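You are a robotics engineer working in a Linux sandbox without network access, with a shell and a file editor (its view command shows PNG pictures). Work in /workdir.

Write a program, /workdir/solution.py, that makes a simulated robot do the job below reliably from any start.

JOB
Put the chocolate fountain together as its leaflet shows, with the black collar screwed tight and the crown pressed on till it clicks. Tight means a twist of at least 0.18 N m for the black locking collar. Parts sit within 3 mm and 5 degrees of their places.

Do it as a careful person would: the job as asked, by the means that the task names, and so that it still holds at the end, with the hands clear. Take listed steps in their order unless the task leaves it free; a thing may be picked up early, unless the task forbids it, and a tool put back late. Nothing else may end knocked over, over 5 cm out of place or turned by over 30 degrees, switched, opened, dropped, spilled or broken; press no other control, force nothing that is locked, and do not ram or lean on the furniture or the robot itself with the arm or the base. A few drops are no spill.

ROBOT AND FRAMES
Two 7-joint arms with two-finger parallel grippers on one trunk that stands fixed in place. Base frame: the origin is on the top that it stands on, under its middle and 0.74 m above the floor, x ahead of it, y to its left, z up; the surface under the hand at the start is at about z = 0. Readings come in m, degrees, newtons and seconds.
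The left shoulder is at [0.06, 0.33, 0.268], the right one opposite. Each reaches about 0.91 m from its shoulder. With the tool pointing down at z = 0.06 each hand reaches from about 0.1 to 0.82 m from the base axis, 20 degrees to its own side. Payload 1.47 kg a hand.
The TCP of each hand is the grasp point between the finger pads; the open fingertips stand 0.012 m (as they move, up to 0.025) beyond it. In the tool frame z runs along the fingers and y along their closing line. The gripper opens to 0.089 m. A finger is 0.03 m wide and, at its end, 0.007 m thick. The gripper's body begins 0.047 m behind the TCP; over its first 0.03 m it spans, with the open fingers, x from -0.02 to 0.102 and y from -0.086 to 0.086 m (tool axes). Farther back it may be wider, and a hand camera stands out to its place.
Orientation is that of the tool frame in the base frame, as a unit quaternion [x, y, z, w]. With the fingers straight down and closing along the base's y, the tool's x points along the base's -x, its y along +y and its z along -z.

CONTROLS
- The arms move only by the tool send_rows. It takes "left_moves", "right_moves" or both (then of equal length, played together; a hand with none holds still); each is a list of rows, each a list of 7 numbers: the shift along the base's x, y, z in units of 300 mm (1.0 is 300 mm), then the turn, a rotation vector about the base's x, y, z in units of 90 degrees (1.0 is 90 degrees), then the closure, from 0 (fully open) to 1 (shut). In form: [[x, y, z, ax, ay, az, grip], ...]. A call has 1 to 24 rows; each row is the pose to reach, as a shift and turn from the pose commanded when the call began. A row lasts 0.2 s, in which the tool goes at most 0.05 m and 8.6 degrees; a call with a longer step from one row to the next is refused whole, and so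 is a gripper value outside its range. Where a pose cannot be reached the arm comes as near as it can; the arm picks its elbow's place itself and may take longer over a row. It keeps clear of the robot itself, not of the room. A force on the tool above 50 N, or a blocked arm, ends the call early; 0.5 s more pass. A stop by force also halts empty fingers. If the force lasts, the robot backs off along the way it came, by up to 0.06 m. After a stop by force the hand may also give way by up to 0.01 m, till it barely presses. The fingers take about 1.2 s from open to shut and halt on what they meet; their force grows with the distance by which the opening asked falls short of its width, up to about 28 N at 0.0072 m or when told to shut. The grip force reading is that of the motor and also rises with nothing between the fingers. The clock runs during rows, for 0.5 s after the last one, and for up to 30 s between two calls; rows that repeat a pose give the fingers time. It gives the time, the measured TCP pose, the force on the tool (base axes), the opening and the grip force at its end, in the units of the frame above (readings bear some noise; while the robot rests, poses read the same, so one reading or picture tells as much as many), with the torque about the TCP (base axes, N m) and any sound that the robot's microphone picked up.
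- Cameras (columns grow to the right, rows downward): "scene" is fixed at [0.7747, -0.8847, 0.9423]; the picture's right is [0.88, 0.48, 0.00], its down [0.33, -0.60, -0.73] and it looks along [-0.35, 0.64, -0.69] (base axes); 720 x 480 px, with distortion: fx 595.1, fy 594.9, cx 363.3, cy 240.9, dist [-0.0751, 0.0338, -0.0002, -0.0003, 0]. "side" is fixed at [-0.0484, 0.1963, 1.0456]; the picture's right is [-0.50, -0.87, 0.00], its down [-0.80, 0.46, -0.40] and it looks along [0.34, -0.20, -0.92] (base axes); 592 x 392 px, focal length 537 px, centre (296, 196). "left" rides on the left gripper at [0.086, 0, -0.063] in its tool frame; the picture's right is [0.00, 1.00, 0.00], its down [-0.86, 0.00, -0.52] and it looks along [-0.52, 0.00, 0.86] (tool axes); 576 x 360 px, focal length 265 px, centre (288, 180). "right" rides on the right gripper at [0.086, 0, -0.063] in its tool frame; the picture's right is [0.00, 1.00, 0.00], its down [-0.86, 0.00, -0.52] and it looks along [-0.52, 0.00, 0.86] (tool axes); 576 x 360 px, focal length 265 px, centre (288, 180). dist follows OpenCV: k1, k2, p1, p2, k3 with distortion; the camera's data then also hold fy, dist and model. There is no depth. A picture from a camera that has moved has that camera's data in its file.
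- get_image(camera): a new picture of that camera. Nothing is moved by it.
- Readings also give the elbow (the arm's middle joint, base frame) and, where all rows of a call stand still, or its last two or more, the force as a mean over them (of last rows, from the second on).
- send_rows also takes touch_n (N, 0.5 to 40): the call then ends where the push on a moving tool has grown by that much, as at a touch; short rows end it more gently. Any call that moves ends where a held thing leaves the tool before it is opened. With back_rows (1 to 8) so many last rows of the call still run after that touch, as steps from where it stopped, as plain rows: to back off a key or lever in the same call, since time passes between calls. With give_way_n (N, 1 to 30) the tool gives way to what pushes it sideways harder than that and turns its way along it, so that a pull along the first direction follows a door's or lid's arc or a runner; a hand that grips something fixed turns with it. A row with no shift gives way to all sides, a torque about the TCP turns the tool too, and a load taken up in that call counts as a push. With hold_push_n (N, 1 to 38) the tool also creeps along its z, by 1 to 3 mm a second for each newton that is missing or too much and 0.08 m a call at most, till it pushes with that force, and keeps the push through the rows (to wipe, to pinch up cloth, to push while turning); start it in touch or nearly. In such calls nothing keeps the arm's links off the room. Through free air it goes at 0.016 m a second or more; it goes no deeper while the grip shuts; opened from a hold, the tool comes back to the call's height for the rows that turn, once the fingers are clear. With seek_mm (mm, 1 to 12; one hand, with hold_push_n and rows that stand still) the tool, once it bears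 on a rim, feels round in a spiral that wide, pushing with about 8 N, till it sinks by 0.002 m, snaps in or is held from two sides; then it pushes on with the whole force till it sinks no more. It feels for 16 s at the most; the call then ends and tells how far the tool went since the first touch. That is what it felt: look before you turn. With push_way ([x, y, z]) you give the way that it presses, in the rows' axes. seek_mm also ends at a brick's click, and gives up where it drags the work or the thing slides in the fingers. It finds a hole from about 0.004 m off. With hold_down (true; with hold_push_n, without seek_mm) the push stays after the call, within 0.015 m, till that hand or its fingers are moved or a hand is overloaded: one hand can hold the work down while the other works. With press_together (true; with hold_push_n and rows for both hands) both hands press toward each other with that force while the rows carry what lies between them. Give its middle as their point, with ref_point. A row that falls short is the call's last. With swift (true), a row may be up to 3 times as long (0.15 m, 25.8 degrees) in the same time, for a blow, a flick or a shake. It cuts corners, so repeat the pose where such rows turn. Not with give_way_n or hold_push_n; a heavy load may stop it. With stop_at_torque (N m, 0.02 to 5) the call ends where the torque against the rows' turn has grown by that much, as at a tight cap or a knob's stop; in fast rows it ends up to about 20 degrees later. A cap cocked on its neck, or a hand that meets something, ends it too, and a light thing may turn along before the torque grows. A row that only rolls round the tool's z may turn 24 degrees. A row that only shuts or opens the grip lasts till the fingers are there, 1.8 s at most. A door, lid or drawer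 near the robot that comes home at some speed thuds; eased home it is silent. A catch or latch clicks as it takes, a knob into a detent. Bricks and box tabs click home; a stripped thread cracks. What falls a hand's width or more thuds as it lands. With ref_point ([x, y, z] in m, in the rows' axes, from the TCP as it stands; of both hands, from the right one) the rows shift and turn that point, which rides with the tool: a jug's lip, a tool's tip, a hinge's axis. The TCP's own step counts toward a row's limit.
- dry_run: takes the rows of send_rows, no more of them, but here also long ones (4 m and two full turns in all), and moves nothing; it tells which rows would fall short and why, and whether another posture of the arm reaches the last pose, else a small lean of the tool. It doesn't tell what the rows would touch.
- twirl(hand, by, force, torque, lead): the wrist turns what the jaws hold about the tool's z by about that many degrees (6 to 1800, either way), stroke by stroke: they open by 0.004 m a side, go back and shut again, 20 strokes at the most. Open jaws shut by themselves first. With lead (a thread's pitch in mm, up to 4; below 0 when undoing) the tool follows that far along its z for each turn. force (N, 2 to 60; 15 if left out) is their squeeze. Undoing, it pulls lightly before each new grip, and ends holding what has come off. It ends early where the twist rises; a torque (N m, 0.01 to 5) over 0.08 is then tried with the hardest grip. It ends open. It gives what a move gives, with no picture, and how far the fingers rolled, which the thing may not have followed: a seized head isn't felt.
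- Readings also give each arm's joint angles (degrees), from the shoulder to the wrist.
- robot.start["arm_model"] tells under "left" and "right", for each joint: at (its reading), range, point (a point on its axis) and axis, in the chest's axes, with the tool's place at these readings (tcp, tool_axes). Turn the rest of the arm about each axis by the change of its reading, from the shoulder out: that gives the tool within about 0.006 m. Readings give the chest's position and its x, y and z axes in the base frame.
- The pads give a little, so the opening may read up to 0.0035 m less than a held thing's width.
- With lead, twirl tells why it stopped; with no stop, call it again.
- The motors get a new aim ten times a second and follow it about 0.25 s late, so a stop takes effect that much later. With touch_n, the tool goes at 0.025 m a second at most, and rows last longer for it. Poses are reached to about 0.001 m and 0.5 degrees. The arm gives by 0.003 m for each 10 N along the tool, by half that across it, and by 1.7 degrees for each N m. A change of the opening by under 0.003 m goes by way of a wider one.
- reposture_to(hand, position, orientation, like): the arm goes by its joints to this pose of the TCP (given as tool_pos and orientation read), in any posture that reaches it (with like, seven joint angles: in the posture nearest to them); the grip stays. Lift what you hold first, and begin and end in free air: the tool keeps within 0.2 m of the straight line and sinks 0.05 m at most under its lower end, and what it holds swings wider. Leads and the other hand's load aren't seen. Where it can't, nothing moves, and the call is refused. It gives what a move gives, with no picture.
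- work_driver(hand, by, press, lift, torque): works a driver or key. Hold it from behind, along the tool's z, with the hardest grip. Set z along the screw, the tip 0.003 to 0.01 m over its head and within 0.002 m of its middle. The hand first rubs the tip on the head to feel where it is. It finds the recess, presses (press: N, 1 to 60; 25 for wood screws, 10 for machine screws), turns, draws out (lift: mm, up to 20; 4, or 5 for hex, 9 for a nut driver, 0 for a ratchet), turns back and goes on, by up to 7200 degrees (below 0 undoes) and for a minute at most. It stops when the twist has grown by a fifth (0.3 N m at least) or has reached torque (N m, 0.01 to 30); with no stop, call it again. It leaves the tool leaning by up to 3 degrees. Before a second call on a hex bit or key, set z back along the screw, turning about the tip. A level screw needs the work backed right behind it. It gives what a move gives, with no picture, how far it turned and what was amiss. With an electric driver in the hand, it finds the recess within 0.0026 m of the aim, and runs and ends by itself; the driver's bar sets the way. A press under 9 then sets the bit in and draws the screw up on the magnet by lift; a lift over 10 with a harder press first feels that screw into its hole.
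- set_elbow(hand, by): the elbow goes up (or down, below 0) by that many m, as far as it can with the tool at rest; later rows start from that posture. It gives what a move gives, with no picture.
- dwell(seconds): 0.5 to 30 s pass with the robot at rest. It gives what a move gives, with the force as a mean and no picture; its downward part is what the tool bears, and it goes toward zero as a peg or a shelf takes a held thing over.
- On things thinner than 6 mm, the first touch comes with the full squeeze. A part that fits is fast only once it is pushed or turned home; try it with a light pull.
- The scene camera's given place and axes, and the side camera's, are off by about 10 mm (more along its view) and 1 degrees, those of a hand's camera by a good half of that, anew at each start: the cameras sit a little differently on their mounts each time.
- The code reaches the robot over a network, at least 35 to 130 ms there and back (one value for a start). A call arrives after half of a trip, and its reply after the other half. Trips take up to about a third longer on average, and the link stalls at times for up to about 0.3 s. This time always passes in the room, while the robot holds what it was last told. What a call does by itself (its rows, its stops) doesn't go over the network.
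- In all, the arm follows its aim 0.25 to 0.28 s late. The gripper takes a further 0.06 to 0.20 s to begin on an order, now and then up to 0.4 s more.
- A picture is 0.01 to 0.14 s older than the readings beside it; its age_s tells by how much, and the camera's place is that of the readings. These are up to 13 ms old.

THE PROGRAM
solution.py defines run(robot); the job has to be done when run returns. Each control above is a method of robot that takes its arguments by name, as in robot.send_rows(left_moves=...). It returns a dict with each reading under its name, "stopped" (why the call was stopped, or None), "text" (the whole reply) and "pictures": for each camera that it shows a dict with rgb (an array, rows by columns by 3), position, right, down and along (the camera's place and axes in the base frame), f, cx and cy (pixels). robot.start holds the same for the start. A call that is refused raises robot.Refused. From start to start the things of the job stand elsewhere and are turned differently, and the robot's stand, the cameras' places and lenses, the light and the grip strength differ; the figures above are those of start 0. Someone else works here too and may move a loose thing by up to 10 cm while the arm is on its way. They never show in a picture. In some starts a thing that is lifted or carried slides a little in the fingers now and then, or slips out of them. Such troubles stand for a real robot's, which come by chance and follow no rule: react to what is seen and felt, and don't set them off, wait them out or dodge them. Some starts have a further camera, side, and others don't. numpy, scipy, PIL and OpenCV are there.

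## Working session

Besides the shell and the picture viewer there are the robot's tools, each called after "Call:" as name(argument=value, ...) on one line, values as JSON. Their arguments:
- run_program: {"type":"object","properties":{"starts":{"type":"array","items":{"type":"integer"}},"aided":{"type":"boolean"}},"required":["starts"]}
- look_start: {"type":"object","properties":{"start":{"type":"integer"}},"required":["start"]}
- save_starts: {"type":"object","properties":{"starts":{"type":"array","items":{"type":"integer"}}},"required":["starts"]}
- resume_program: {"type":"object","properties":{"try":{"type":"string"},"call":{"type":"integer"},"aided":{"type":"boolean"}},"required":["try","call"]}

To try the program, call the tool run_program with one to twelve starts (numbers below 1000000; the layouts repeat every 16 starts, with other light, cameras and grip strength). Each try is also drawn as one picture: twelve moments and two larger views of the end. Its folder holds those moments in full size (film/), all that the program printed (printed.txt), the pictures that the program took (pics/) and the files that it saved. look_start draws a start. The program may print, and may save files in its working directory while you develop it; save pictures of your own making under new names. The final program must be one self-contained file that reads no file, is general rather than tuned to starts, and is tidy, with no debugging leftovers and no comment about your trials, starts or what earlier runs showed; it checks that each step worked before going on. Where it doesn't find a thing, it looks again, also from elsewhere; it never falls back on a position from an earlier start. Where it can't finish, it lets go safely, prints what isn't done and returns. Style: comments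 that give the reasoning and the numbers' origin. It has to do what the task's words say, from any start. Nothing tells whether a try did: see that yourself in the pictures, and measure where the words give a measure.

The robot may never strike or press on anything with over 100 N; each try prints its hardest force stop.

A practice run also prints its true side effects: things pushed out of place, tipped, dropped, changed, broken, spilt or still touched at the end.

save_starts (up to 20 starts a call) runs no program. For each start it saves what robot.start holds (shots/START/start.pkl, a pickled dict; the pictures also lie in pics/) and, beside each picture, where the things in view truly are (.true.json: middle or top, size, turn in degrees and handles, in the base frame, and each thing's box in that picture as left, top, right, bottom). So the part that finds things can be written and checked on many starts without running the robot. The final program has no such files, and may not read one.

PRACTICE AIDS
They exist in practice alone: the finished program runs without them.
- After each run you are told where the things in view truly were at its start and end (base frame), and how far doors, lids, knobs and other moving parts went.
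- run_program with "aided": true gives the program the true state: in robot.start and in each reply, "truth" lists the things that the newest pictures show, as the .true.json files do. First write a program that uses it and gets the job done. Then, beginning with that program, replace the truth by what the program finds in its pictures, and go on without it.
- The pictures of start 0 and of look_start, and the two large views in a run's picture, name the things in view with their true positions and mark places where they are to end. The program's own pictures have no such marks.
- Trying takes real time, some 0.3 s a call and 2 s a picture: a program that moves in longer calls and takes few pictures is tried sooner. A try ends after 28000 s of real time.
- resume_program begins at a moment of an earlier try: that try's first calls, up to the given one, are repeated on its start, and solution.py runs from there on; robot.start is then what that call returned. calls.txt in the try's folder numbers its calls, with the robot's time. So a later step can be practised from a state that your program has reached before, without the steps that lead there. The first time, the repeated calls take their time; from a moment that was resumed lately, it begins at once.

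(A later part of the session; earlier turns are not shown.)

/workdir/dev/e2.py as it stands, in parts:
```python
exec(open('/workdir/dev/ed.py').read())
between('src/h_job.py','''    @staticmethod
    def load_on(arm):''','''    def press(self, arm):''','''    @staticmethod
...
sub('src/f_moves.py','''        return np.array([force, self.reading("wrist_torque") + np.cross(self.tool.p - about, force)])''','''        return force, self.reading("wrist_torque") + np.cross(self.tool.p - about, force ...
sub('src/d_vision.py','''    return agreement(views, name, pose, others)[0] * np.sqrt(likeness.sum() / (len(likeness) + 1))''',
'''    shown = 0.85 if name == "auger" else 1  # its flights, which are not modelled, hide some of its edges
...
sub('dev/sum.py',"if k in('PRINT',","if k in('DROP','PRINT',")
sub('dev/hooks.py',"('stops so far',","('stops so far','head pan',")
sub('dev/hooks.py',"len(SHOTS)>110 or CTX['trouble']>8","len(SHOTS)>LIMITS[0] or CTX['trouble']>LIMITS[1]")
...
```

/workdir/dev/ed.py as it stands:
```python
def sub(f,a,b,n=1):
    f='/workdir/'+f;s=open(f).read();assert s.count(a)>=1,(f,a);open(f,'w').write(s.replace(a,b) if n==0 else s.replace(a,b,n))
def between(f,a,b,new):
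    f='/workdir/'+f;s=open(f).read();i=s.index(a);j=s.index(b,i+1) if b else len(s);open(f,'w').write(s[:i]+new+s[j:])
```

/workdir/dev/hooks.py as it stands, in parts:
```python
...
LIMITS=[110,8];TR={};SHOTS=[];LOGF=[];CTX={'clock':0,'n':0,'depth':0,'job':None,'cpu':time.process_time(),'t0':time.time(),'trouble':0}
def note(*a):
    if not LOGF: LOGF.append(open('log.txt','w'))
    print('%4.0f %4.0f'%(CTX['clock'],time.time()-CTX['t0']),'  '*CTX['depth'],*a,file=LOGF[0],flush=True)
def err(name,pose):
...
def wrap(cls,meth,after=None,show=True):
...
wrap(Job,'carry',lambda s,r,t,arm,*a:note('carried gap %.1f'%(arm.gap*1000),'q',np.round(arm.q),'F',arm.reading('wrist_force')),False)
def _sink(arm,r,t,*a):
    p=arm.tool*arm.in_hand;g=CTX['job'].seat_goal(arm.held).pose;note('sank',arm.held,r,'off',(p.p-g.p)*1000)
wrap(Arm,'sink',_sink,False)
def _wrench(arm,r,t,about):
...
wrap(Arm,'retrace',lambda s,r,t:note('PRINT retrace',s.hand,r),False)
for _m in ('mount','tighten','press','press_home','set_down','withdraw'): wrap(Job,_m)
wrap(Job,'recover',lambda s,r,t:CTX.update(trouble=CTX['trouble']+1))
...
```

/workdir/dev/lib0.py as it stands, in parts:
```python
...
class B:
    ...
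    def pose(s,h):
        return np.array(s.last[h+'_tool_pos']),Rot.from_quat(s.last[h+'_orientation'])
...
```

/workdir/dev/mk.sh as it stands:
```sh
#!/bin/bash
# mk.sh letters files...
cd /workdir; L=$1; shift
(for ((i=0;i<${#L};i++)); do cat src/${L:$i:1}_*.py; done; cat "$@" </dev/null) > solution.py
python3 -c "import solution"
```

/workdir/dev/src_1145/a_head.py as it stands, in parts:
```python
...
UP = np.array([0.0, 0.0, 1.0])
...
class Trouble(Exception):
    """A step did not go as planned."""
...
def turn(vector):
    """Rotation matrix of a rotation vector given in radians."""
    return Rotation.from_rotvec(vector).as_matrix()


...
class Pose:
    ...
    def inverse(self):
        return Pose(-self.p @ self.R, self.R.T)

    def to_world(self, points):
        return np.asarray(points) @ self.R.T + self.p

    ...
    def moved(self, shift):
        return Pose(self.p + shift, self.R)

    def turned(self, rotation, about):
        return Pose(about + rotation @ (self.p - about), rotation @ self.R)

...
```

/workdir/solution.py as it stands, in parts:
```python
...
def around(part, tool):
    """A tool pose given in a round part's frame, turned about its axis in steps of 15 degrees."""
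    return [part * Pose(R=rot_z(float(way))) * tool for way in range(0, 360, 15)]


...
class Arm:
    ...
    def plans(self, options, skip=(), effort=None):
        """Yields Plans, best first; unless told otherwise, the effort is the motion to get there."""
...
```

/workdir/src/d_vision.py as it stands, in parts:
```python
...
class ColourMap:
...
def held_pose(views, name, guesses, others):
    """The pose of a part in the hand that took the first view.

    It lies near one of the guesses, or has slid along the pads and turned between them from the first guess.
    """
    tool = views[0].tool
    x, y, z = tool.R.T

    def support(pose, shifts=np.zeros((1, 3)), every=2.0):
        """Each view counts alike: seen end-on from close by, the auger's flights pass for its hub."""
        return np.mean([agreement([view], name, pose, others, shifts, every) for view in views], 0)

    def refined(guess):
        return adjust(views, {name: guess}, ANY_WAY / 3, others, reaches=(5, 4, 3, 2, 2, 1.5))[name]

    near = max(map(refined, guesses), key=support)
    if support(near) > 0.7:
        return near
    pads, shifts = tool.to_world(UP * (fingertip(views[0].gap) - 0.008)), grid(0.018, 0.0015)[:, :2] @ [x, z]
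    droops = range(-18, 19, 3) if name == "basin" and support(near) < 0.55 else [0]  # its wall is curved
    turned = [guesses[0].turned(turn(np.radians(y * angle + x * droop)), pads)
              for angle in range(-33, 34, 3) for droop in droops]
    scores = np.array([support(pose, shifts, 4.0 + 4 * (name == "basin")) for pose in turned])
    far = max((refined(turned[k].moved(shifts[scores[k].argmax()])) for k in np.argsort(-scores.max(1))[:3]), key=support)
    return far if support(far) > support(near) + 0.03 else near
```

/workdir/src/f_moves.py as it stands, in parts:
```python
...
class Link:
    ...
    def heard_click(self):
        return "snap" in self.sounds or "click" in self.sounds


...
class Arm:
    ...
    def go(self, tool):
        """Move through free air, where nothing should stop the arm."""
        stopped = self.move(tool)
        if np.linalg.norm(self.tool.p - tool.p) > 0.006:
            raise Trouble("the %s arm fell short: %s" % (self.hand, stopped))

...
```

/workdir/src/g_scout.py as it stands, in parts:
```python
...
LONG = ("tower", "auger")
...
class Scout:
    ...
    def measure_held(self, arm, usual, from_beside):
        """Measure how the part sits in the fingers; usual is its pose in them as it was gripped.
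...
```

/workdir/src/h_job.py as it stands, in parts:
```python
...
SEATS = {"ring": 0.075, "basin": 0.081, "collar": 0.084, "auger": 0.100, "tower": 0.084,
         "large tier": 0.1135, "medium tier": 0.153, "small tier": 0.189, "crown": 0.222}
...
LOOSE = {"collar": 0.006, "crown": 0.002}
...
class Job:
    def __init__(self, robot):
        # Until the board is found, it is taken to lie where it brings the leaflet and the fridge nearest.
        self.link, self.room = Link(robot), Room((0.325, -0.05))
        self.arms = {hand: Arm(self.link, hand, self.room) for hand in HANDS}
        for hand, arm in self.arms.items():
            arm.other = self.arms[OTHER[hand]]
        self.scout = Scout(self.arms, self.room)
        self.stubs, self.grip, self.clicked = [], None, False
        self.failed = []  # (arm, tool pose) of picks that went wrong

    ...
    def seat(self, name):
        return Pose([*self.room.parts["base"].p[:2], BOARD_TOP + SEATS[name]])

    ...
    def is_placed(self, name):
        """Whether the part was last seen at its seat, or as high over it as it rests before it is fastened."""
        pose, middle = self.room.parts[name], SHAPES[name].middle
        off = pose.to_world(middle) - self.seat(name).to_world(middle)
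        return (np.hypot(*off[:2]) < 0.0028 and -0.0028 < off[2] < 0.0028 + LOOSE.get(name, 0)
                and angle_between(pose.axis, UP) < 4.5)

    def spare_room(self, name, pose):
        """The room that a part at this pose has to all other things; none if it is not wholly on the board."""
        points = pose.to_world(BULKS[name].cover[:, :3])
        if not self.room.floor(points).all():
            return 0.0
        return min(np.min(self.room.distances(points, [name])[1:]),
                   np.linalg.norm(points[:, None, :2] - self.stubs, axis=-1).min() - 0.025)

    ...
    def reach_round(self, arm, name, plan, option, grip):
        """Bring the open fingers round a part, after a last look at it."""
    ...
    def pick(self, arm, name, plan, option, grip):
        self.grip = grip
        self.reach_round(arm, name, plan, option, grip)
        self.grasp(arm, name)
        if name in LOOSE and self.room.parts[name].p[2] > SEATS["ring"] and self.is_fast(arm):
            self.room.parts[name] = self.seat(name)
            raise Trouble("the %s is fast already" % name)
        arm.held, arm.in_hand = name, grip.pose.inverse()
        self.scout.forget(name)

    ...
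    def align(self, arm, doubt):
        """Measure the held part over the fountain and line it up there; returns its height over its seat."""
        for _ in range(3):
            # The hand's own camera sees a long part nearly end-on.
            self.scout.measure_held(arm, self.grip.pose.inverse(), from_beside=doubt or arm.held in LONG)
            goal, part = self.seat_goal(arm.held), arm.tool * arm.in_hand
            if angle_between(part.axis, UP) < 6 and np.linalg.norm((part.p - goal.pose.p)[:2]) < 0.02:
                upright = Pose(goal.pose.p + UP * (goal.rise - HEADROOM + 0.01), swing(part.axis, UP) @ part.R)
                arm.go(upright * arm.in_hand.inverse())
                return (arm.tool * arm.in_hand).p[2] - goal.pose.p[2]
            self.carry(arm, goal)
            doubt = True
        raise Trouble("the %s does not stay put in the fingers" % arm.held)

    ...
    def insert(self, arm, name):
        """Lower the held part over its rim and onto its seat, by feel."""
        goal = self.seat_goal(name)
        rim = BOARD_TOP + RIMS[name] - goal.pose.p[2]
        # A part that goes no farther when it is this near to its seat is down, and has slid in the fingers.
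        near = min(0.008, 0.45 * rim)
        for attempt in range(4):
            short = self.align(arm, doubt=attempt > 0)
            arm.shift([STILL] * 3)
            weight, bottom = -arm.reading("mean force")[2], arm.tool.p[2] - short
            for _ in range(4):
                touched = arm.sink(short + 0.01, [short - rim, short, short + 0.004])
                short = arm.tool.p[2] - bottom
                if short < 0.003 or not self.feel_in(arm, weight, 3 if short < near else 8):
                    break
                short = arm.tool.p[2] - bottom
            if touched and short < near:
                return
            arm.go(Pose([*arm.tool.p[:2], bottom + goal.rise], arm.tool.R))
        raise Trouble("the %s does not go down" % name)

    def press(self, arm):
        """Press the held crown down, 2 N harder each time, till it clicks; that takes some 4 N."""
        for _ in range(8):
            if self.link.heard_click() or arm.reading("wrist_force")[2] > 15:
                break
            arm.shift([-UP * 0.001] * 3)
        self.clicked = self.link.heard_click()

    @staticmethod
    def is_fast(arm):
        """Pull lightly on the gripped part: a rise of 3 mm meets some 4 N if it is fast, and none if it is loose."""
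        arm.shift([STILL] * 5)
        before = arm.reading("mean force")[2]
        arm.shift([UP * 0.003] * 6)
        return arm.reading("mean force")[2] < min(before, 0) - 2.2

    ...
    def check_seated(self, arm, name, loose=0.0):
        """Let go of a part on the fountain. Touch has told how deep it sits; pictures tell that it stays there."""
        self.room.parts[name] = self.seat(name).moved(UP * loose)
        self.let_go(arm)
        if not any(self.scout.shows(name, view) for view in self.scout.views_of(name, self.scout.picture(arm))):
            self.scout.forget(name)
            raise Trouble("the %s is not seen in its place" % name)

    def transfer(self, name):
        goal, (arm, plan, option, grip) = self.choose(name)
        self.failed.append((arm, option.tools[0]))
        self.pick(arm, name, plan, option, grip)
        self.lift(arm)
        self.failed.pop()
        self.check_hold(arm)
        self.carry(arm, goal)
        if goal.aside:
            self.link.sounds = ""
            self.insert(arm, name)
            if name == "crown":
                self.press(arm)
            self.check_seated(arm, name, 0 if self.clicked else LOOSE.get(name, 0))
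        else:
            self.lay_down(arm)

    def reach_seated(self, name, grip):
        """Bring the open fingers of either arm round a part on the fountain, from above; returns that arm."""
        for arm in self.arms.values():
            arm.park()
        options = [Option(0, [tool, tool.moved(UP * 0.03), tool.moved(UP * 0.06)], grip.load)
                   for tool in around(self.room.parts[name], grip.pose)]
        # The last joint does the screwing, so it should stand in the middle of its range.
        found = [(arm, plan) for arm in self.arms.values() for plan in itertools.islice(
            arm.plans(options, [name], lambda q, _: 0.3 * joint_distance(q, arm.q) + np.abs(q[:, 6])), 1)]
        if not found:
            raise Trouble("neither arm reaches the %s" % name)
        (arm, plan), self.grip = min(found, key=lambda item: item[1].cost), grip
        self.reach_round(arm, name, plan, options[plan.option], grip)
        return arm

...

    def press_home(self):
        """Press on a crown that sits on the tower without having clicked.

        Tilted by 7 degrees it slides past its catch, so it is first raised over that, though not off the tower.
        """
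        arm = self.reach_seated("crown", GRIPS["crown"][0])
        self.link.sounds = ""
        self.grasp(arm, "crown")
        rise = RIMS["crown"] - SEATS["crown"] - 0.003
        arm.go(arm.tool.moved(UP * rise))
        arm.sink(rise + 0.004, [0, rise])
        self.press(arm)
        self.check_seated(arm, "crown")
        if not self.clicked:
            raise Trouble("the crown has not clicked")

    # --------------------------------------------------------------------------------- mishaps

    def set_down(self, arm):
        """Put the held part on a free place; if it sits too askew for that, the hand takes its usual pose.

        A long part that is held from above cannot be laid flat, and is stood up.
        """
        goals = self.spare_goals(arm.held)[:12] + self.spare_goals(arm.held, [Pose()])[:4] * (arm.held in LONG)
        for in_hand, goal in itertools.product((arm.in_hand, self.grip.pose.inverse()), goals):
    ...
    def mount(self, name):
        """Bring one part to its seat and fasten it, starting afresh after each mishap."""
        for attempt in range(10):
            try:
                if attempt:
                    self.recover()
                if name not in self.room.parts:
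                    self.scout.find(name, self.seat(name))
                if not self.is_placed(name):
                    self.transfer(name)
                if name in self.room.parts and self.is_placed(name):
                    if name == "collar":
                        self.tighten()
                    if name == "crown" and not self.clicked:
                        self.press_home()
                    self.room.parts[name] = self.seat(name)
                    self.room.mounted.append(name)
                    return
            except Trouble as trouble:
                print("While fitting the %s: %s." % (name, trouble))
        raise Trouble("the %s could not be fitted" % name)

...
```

```bash
cd /workdir; ls runs/042_start127 runs/043_start127; tail -30 runs/043_start127/printed.txt | cut -c1-200; grep -H "held crown" runs/0[34]*/log.txt | grep ERR | grep -E "dt (3|5)$" | cut -c1-220; awk '/mount crown/{f=1} f' runs/048_start145/log.txt | cut -c1-200 | sed -n 14,40p
```

```text
runs/042_start127:
calls.txt
film.png
printed.txt
solution.py

runs/043_start127:
calls.txt
film.png
printed.txt
solution.py
{'stopped': "stopped in row 12 (right hand): the force on the tool changed by as much as was asked; the commanded pose now lies on the row's line, as far along as the tool got", 'clock': 790.2, 'left_
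clock: 790.2
left_tool_pos: [0.4734, 0.1147, 0.8038]
left_orientation: [0.863, 0.073, 0.426, 0.263]
left_wrist_force: [0.4, -0.1, 0.5]
left_wrist_torque: [-0.03, 0.0, 0.01]
left_finger_gap: 0.0559
left_grasp_force: 0.0
left_joint angles: [33.2, -4.9, -4.3, 49.9, -2.1, 75.1, 37.8]
left_elbow: [0.0852, 0.3198, 0.5635]
right_tool_pos: [0.3858, -0.0477, 0.2575]
right_orientation: [0.383, 0.923, 0.011, -0.039]
right_wrist_force: [-0.2, -0.1, -0.1]
right_wrist_torque: [0.03, 0.06, 0.0]
right_finger_gap: 0.053
right_grasp_force: 19.8
right_joint angles: [33.0, -7.6, 5.4, 120.2, 5.6, 68.6, -98.8]
righ
ring [0.385, -0.048, 0.087] t0; basin [0.477, 0.133, 0.026] t0; auger [0.385, -0.048, 0.173] t0; tower [0.386, -0.048, 0.165] t1; tier [0.386, -0.048, 0.135] t0; tier [0.386, -0.048, 0.174] t0; tier [
runs/030_start78/log.txt: 593  950    held crown #41 a 0.68 slide [ 2.  -0.7 -6.8] [ 0.  6. -0.] at [329.5  46.9 290.5] tilt 5.9 ERR [-3.5 -5.1  2.5] dt 3
runs/030_start79/log.txt: 604  931    held crown #45 a 0.74 slide [-0.8 -0.   2.3] [-0.1 -5.2  0. ] at [384.3 -49.  282.3] tilt 5.1 ERR [ 0.3 -1.  -2.7] dt 5
runs/041_start124/log.txt:1013 2270    held crown #78 a 0.76 slide [-1.1 -0.   3.6] [-0.1 -4.5  0. ] at [384.3   0.9 280.1] tilt 4.5 ERR [ 1.3 -2.1 -1.9] dt 5
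 843 1529    confirm crown #61 True m 0.65 views 4 at [229.1  70.2  21. ] tilt 0.0 ERR [ 0.1  0.2 -0. ] dt 0
 849 1537    gripped gap 53.7 F [0.4 0.  0.9] grip 27.2
 857 1556    carried gap 53.7 q [  67.  -16.   -4.  129.  -30.   50. -115.] F [ 0.6  0.  -0.7]
 872 1586    track #63 True at [335.7  53.2  68.5] tilt 0.0 ERR [ 0.7  1.3 -0.5] dt 0 (old)
 872 1586    held crown #62 a 0.46 0.60 slide [ 6.3 -0.1 -3.1] [-0.  33.2  0. ] at [328.6  52.3 283.6] tilt 35.4 ERR [-0.4 -0.7 -1.4] dt -7 (old)
 876 1593    carried gap 53.7 q [ 69. -12.  10. 135. -73.  66. -62.] F [ 0.2  0.2 -0.3]
 881 1605    track #65 True at [336.5  52.8  68.5] tilt 0.0 ERR [ 1.5  0.9 -0.5] dt 0 (old)
 881 1605    held crown #64 a 0.42 0.50 slide [ 6.3 -0.1 -3.5] [-1.2 33.9  0.7] at [334.5  53.5 285.5] tilt 1.6 ERR [ 0.5 -0.5 -0.5] dt -5 (old)
 889 1623    sank crown True off [ 0.3 -0.1 -4.4]
 889 1623    press right
 897 1651      . 425 send_rows right {} p [330.9  54.1 261.1] F [-1.  -2.1 11.1] T [-8. -4. -4.] gap 53.7   
 898 1654      . 426 send_rows right {} p [330.9  54.1 261. ] F [-1.2 -2.1 11.6] T [-5. -1. -2.] gap 53.7   
 899 1658      . 427 send_rows right {} p [330.6  54.2 260.5] F [-1.2 -2.1 12.9] T [-4. -7.  3.] gap 53.7   
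 902 1666    track #66 True at [339.3  53.2  68.5] tilt 0.0 ERR [ 4.3  1.3 -0.5] dt 0
 902 1666    shows crown #66 True m 0.50 at [339.3  53.2 245. ] tilt 0.0 ERR [3.3 0.2 4. ] dt -7
 902 1666    press_home
 914 1681      track #67 True at [336.1  53.2  68.5] tilt 0.0 ERR [ 1.1  1.3 -0.5] dt 0
 914 1681      shows crown #67 True m 0.47 at [336.1  53.2 245. ] tilt 0.0 ERR [0.1 0.2 4. ] dt -7
 923 1702  Traceback (most recent call last):
  File "solution.py", line 2163, in run
    try: _run(robot)
         ~~~~^^^^^^^
  File "solution.py", line 2050, in run
    job.assemble()
    ~~~~~~~~~~~~^^
  File "solution.py", line 2034, in assemble
    self.mount(name)
```

```bash
cd /workdir; cp -r src dev/src_1310; cat > /tmp/e1.py <<'EOF'
exec(open('/workdir/dev/ed.py').read())
f='src/d_vision.py'
sub(f,"for angle in range(-33, 34, 3) for droop in droops]","for angle in range(-45, 46, 3) for droop in droops]")
sub(f,"""    far = max((refined(turned[k].moved(shifts[scores[k].argmax()])) for k in np.argsort(-scores.max(1))[:3]), key=support)
""","""    likeliest = [turned[k].moved(shifts[scores[k].argmax()]) for k in np.argsort(-scores.max(1))[:3]]
    far = max(map(refined, likeliest), key=support)
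""")
f='src/h_job.py'
sub(f,"self.stubs, self.grip, self.clicked = [], None, False","self.stubs, self.grip = [], None")
sub(f,'''    def spare_room(self, name, pose):''','''    def is_home(self, name):
        """The crown must also have clicked: tilted by 7 degrees it slides past its catch, and has to go on anew."""
        return name in self.room.parts and self.is_placed(name) and (name != "crown" or self.link.heard_click())

    def spare_room(self, name, pose):''')
sub(f,'''        if name in LOOSE and self.room.parts[name].p[2] > SEATS["ring"] and self.is_fast(arm):
            self.room.parts[name] = self.seat(name)
            raise Trouble("the %s is fast already" % name)
        arm.held, arm.in_hand = name, grip.pose.inverse()
''','''        may_be_fast = name == "collar" or name == "crown" and self.link.heard_click()
        if may_be_fast and self.room.parts[name].p[2] > SEATS["ring"] and self.is_fast(arm):
            self.room.parts[name] = self.seat(name)
            raise Trouble("the %s is fast already" % name)
        arm.held, arm.in_hand, self.link.sounds = name, grip.pose.inverse(), ""
''')
sub(f,'''        for _ in range(3):
            # The hand's own camera sees a long part nearly end-on.
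            self.scout.measure_held(arm, self.grip.pose.inverse(), from_beside=doubt or arm.held in LONG)
''','''        # The hand's own camera sees a long part nearly end-on, and may be 5 degrees out on the crown's tilt.
        doubt = doubt or arm.held in LONG + ("crown",)
        for _ in range(3):
            self.scout.measure_held(arm, self.grip.pose.inverse(), from_beside=doubt)
''')
sub(f,"            if touched and short < near:\n","            if touched and short < near or name == \"crown\" and self.link.heard_click():\n")
sub(f,"        self.clicked = self.link.heard_click()\n","")
sub(f,'''            self.link.sounds = ""
            self.insert(arm, name)
            if name == "crown":
                self.press(arm)
            self.check_seated(arm, name, 0 if self.clicked else LOOSE.get(name, 0))
''','''            self.insert(arm, name)
            if name == "crown":
                self.press(arm)
            self.check_seated(arm, name, LOOSE[name] if name == "collar" else 0.0)
''')
between(f,"    def press_home(self):","    # --------------------------------------------------------------------------------- mishaps","")
sub(f,'''                if not self.is_placed(name):
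                    self.transfer(name)
                if name in self.room.parts and self.is_placed(name):
''','''                if not self.is_home(name):
                    self.transfer(name)
                if self.is_home(name):
''')
sub(f,'''                    if name == "crown" and not self.clicked:
                        self.press_home()
''','')
sub('dev/hooks.py',"'press','press_home',","'press',")
sub('dev/hooks.py',"def _sink(arm,r,t,*a):\n","def _sink(arm,r,t,*a):\n    if not arm.held: return\n")
EOF
python3 /tmp/e1.py; grep -n "clicked\|reach_seated\|sounds" src/*.py
cat > dev/stunts3.py <<'EOF'

# ---- development only: provoke the mishaps whose handling is to be tried
LIMITS[:]=[130,12]
ST=set()
_align=Job.align
def _align2(job,arm,doubt):
    h=_align(job,arm,doubt)
    if arm.held=='crown' and not ST:
        ST.add(1);a=np.random.default_rng(int(time.time()*1e6)%2**32).uniform(0,6.28);note('PRINT STUNT tilt',round(np.degrees(a)))
        t=arm.tool;arm.go(t.turned(turn(np.array([np.cos(a),np.sin(a),0])*np.radians(9)),(t*arm.in_hand).to_world(UP*.003)))
    return h
Job.align=_align2
def _found(s,r,t,name,*a): note('PRINT','FOUND',name,err(name,s.room.parts.get(name)))
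wrap(Scout,'find',_found,False)
EOF
python3 dev/mkres.py 040_start103 41 crown; dev/mk.sh abcdefgh dev/hooks.py dev/res.py dev/stunts3.py
```

```text
src/f_moves.py:15:    """The robot's controls, with the newest readings kept, and the sounds that were heard."""
src/f_moves.py:18:        self.robot, self.reply, self.sounds = robot, robot.start, ""
src/f_moves.py:27:        self.sounds += str(reply.get("heard", ""))
src/f_moves.py:33:        return "snap" in self.sounds or "click" in self.sounds
src/h_job.py:114:        """The crown must also have clicked: tilted by 7 degrees it slides past its catch, and has to go on anew."""
src/h_job.py:246:        arm.held, arm.in_hand, self.link.sounds = name, grip.pose.inverse(), ""
src/h_job.py:384:    def reach_seated(self, name, grip):
src/h_job.py:414:        arm, seat = self.reach_seated("collar", grip), self.seat("collar")
src/h_job.py:516:        print("The fountain is put together: the collar is tight and the crown has clicked.")
resume 040_start103 at call 277 clock 669.8
```

Call:
resume_program(try="040_start103", call=277, aided=true)

```text
start 103: the program ran to its end; ended at 783 s after 68 calls; force stops 0; side effects: none; picture: runs/049_start103/film.png
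truly, at the start (base frame, m): red sealing ring middle [0.27, 0.127, 0.019], turned -90.0 degrees; steel chocolate basin middle [0.43, 0.202, 0.026], turned -90.0 degrees; cream auger middle [0.275, -0.108, 0.073], turned -90.0 degrees; stepped steel tower middle [0.064, -0.172, 0.021], turned 97.0 degrees; large steel tier middle [0.45, -0.173, 0.025], turned -90.0 degrees; medium steel tier middle [0.445, -0.326, 0.024], turned -90.0 degrees; small steel tier middle [0.2, -0.281, 0.021], turned -26.0 degrees; black locking collar middle [0.179, 0.179, 0.008], turned -8.0 degrees; brown crown cup middle [0.224, 0.333, 0.021], turned -114.0 degrees; chocolate fountain base middle [0.38, 0.002, 0.069], turned -90.0 degrees; teal fountain board middle [0.375, 0.002, 0.011], turned -90.0 degrees; chocolate fountain leaflet middle [0.645, 0.016, 0.133], turned -90.0 degrees
truly, at the end (base frame, m): steel chocolate basin middle [0.386, 0.002, 0.106], turned -105.0 degrees; cream auger middle [0.385, 0.002, 0.173], turned -65.0 degrees; stepped steel tower middle [0.384, 0.001, 0.168], turned -36.0 degrees; large steel tier middle [0.384, 0.001, 0.138], turned -77.0 degrees; medium steel tier middle [0.384, 0.001, 0.177], turned -76.0 degrees; small steel tier middle [0.384, 0.001, 0.212], turned -40.0 degrees; brown crown cup middle [0.384, 0.001, 0.243], turned -144.0 degrees
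The fountain is put together: the collar is tight and the crown has clicked.
```

```bash
cd /workdir; cut -c1-220 runs/049_start103/log.txt
```

```text
   0    1  mount crown
 668    6    chose right cost 117 lean 0 width 53.8 open 69.8 q [ 59.  59.  30.  65. -29.  62.  44.] goal [386.7   2.1 233. ] cpu 3
 681   18    confirm crown #0 True m 0.63 views 1 at [223.7 332.5  21. ] tilt 0.0 ERR [-0.3 -0.5 -0. ] dt 0
 687   23    gripped gap 52.7 F [-1.1 -0.6 -0.8] grip 27.8
 694   33    carried gap 52.7 q [ 28.  -3.  17. 108.   1.  75.  60.] F [ 0.9  0.4 -0.2]
 705   54    track #2 True at [385.9   2.5  68.5] tilt 0.0 ERR [ 0.9  0.5 -0.5] dt 0 (old)
 705   54    held crown #1 a 0.76 0.49 slide [ 0.2 -0.   1.2] [ 0.1  0.1 -0. ] at [386.8   1.3 284.3] tilt 0.2 ERR [-1.2  0.3 -1.7] dt 0 (old)
 707   57    PRINT STUNT tilt 98
 714   72    sank crown True off [-0.7  1.  -2.1]
 714   72    press right
 724  103      . 34 send_rows right {} p [390.5   4.2 257.4] F [-2.  -1.2  9.8] T [-2.  6.  4.] gap 52.7   
 727  112    track #3 True at [385.9   2.1  68.5] tilt 0.0 ERR [ 0.9  0.1 -0.5] dt 0
 727  112    shows crown #3 True m 0.46 at [385.9   2.1 243. ] tilt 0.0 ERR [-1.1  0.1  2. ] dt -7
 727  112    recover
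 732  122    chose right cost 61 lean 0 width 53.8 open 69.8 q [  1.  -3.  43. 114.   2.  68.  44.] goal [385.9   2.1 233. ] cpu 5
 740  133    track #4 True at [385.9   2.1  68.5] tilt 0.0 ERR [ 0.9  0.1 -0.5] dt 0
 740  133    shows crown #4 True m 0.57 at [385.9   2.1 243. ] tilt 0.0 ERR [-1.1  0.1  2. ] dt -7
 747  142    gripped gap 53.6 F [-1.  -0.6  0. ] grip 27.6
 749  148    carried gap 53.6 q [  8.  -3.  37. 108.   2.  75.  44.] F [-0.2  0.3  0.1]
 754  160    track #6 True at [385.1   2.5  68.5] tilt 0.0 ERR [ 0.1  0.5 -0.5] dt 0 (old)
 754  160    held crown #5 a 0.74 0.60 slide [0.1 0.3 3.8] [-0.9 -9.7  0. ] at [385.6   2.4 280.7] tilt 9.6 ERR [-1.4  0.4 -1.3] dt 3 (old)
 757  164    carried gap 53.2 q [ 14. -13.  30. 119.   6.  63.  11.] F [ 0.5 -0.1 -0.2]
 764  180    track #8 True at [385.1   2.5  68.5] tilt 0.0 ERR [ 0.1  0.5 -0.5] dt 0 (old)
 764  180    held crown #7 a 0.77 0.58 slide [-0.1  0.3  3.7] [-1.  -9.9  0. ] at [384.6   2.4 285. ] tilt 0.3 ERR [-0.4 -0.6 -2. ] dt -3 (old)
 770  189    sank crown True off [1.  0.5 8.6]
 772  192      probe off [-0.1  0.1  7.2] F [-0.3 -0.3  2.2] T [-5.3  1.6 -3. ]
 774  197      probe off [-0.5 -1.   7.1] F [-0.2  0.5  1.1] T [2.8 4.3 0.8]
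 777  206    . 64 send_rows right {'touch_n': 3} p [382.2   0.2 260.9] F [-0.2  0.1  0.3] T [11.  6.  1.] gap 53.2 {'heard': 'snap'} stopped in row 13 (right hand): the force on the tool changed by as mu 
 777  206    sank crown True off [-0.4 -0.3 -3.7]
 777  206    press right
 780  214    track #9 True at [384.3   1.3  68.5] tilt 0.0 ERR [-0.7 -0.7 -0.5] dt 0
 780  214    shows crown #9 True m 0.66 at [384.3   1.3 243. ] tilt 0.0 ERR [0.3 0.3 0. ] dt 0
 780  214  PRINT The fountain is put together: the collar is tight and the crown has clicked.
 780  214  withdraw
 780  214    recover
 783  216  END calls 68 pics 10 cpu 14
 783  216  TRUE {'basin': (array([386.,   2., 106.]), 0), 'auger': (array([385.,   2., 173.]), 0), 'tower': (array([384.,   1., 168.]), 0), 'large tier': (array([384.,   1., 138.]), 0), 'medium tier': (array([384.,   1.,
```

```bash
cd /workdir; cat > /tmp/e2.py <<'EOF'
exec(open('/workdir/dev/ed.py').read())
f='src/h_job.py'
sub(f,'''    def reach_seated(self, name, grip):
        """Bring the open fingers of either arm round a part on the fountain, from above; returns that arm."""''','''    def reach_collar(self, grip):
        """Bring the open fingers of either arm round the collar on the fountain, from above; returns that arm."""''')
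sub(f,'''around(self.room.parts[name], grip.pose)]
        # The last joint''','''around(self.room.parts["collar"], grip.pose)]
        # The last joint''')
sub(f,'''arm.plans(options, [name], lambda q, _: 0.3''','''arm.plans(options, ["collar"], lambda q, _: 0.3''')
sub(f,'''Trouble("neither arm reaches the %s" % name)''','''Trouble("neither arm reaches the collar")''')
sub(f,'''self.reach_round(arm, name, plan, options[plan.option], grip)''','''self.reach_round(arm, "collar", plan, options[plan.option], grip)''')
sub(f,'''self.reach_seated("collar", grip)''','''self.reach_collar(grip)''')
EOF
python3 /tmp/e2.py; dev/mk.sh abcdefgh; python3 dev/lint.py | grep -v ^word; sed -n '/def reach_collar/,/return arm/p' solution.py; cp solution.py dev/final_1312.py; df -h /workdir | tail -1
```

```text
unused def run 2034
undefined set()
    def reach_collar(self, grip):
        """Bring the open fingers of either arm round the collar on the fountain, from above; returns that arm."""
        for arm in self.arms.values():
            arm.park()
        options = [Option(0, [tool, tool.moved(UP * 0.03), tool.moved(UP * 0.06)], grip.load)
                   for tool in around(self.room.parts["collar"], grip.pose)]
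        # The last joint does the screwing, so it should stand in the middle of its range.
        found = [(arm, plan) for arm in self.arms.values() for plan in itertools.islice(
            arm.plans(options, ["collar"], lambda q, _: 0.3 * joint_distance(q, arm.q) + np.abs(q[:, 6])), 1)]
        if not found:
            raise Trouble("neither arm reaches the collar")
        (arm, plan), self.grip = min(found, key=lambda item: item[1].cost), grip
        self.reach_round(arm, "collar", plan, options[plan.option], grip)
        return arm
/dev/vda        252G  4.5G   77G   6% /
```

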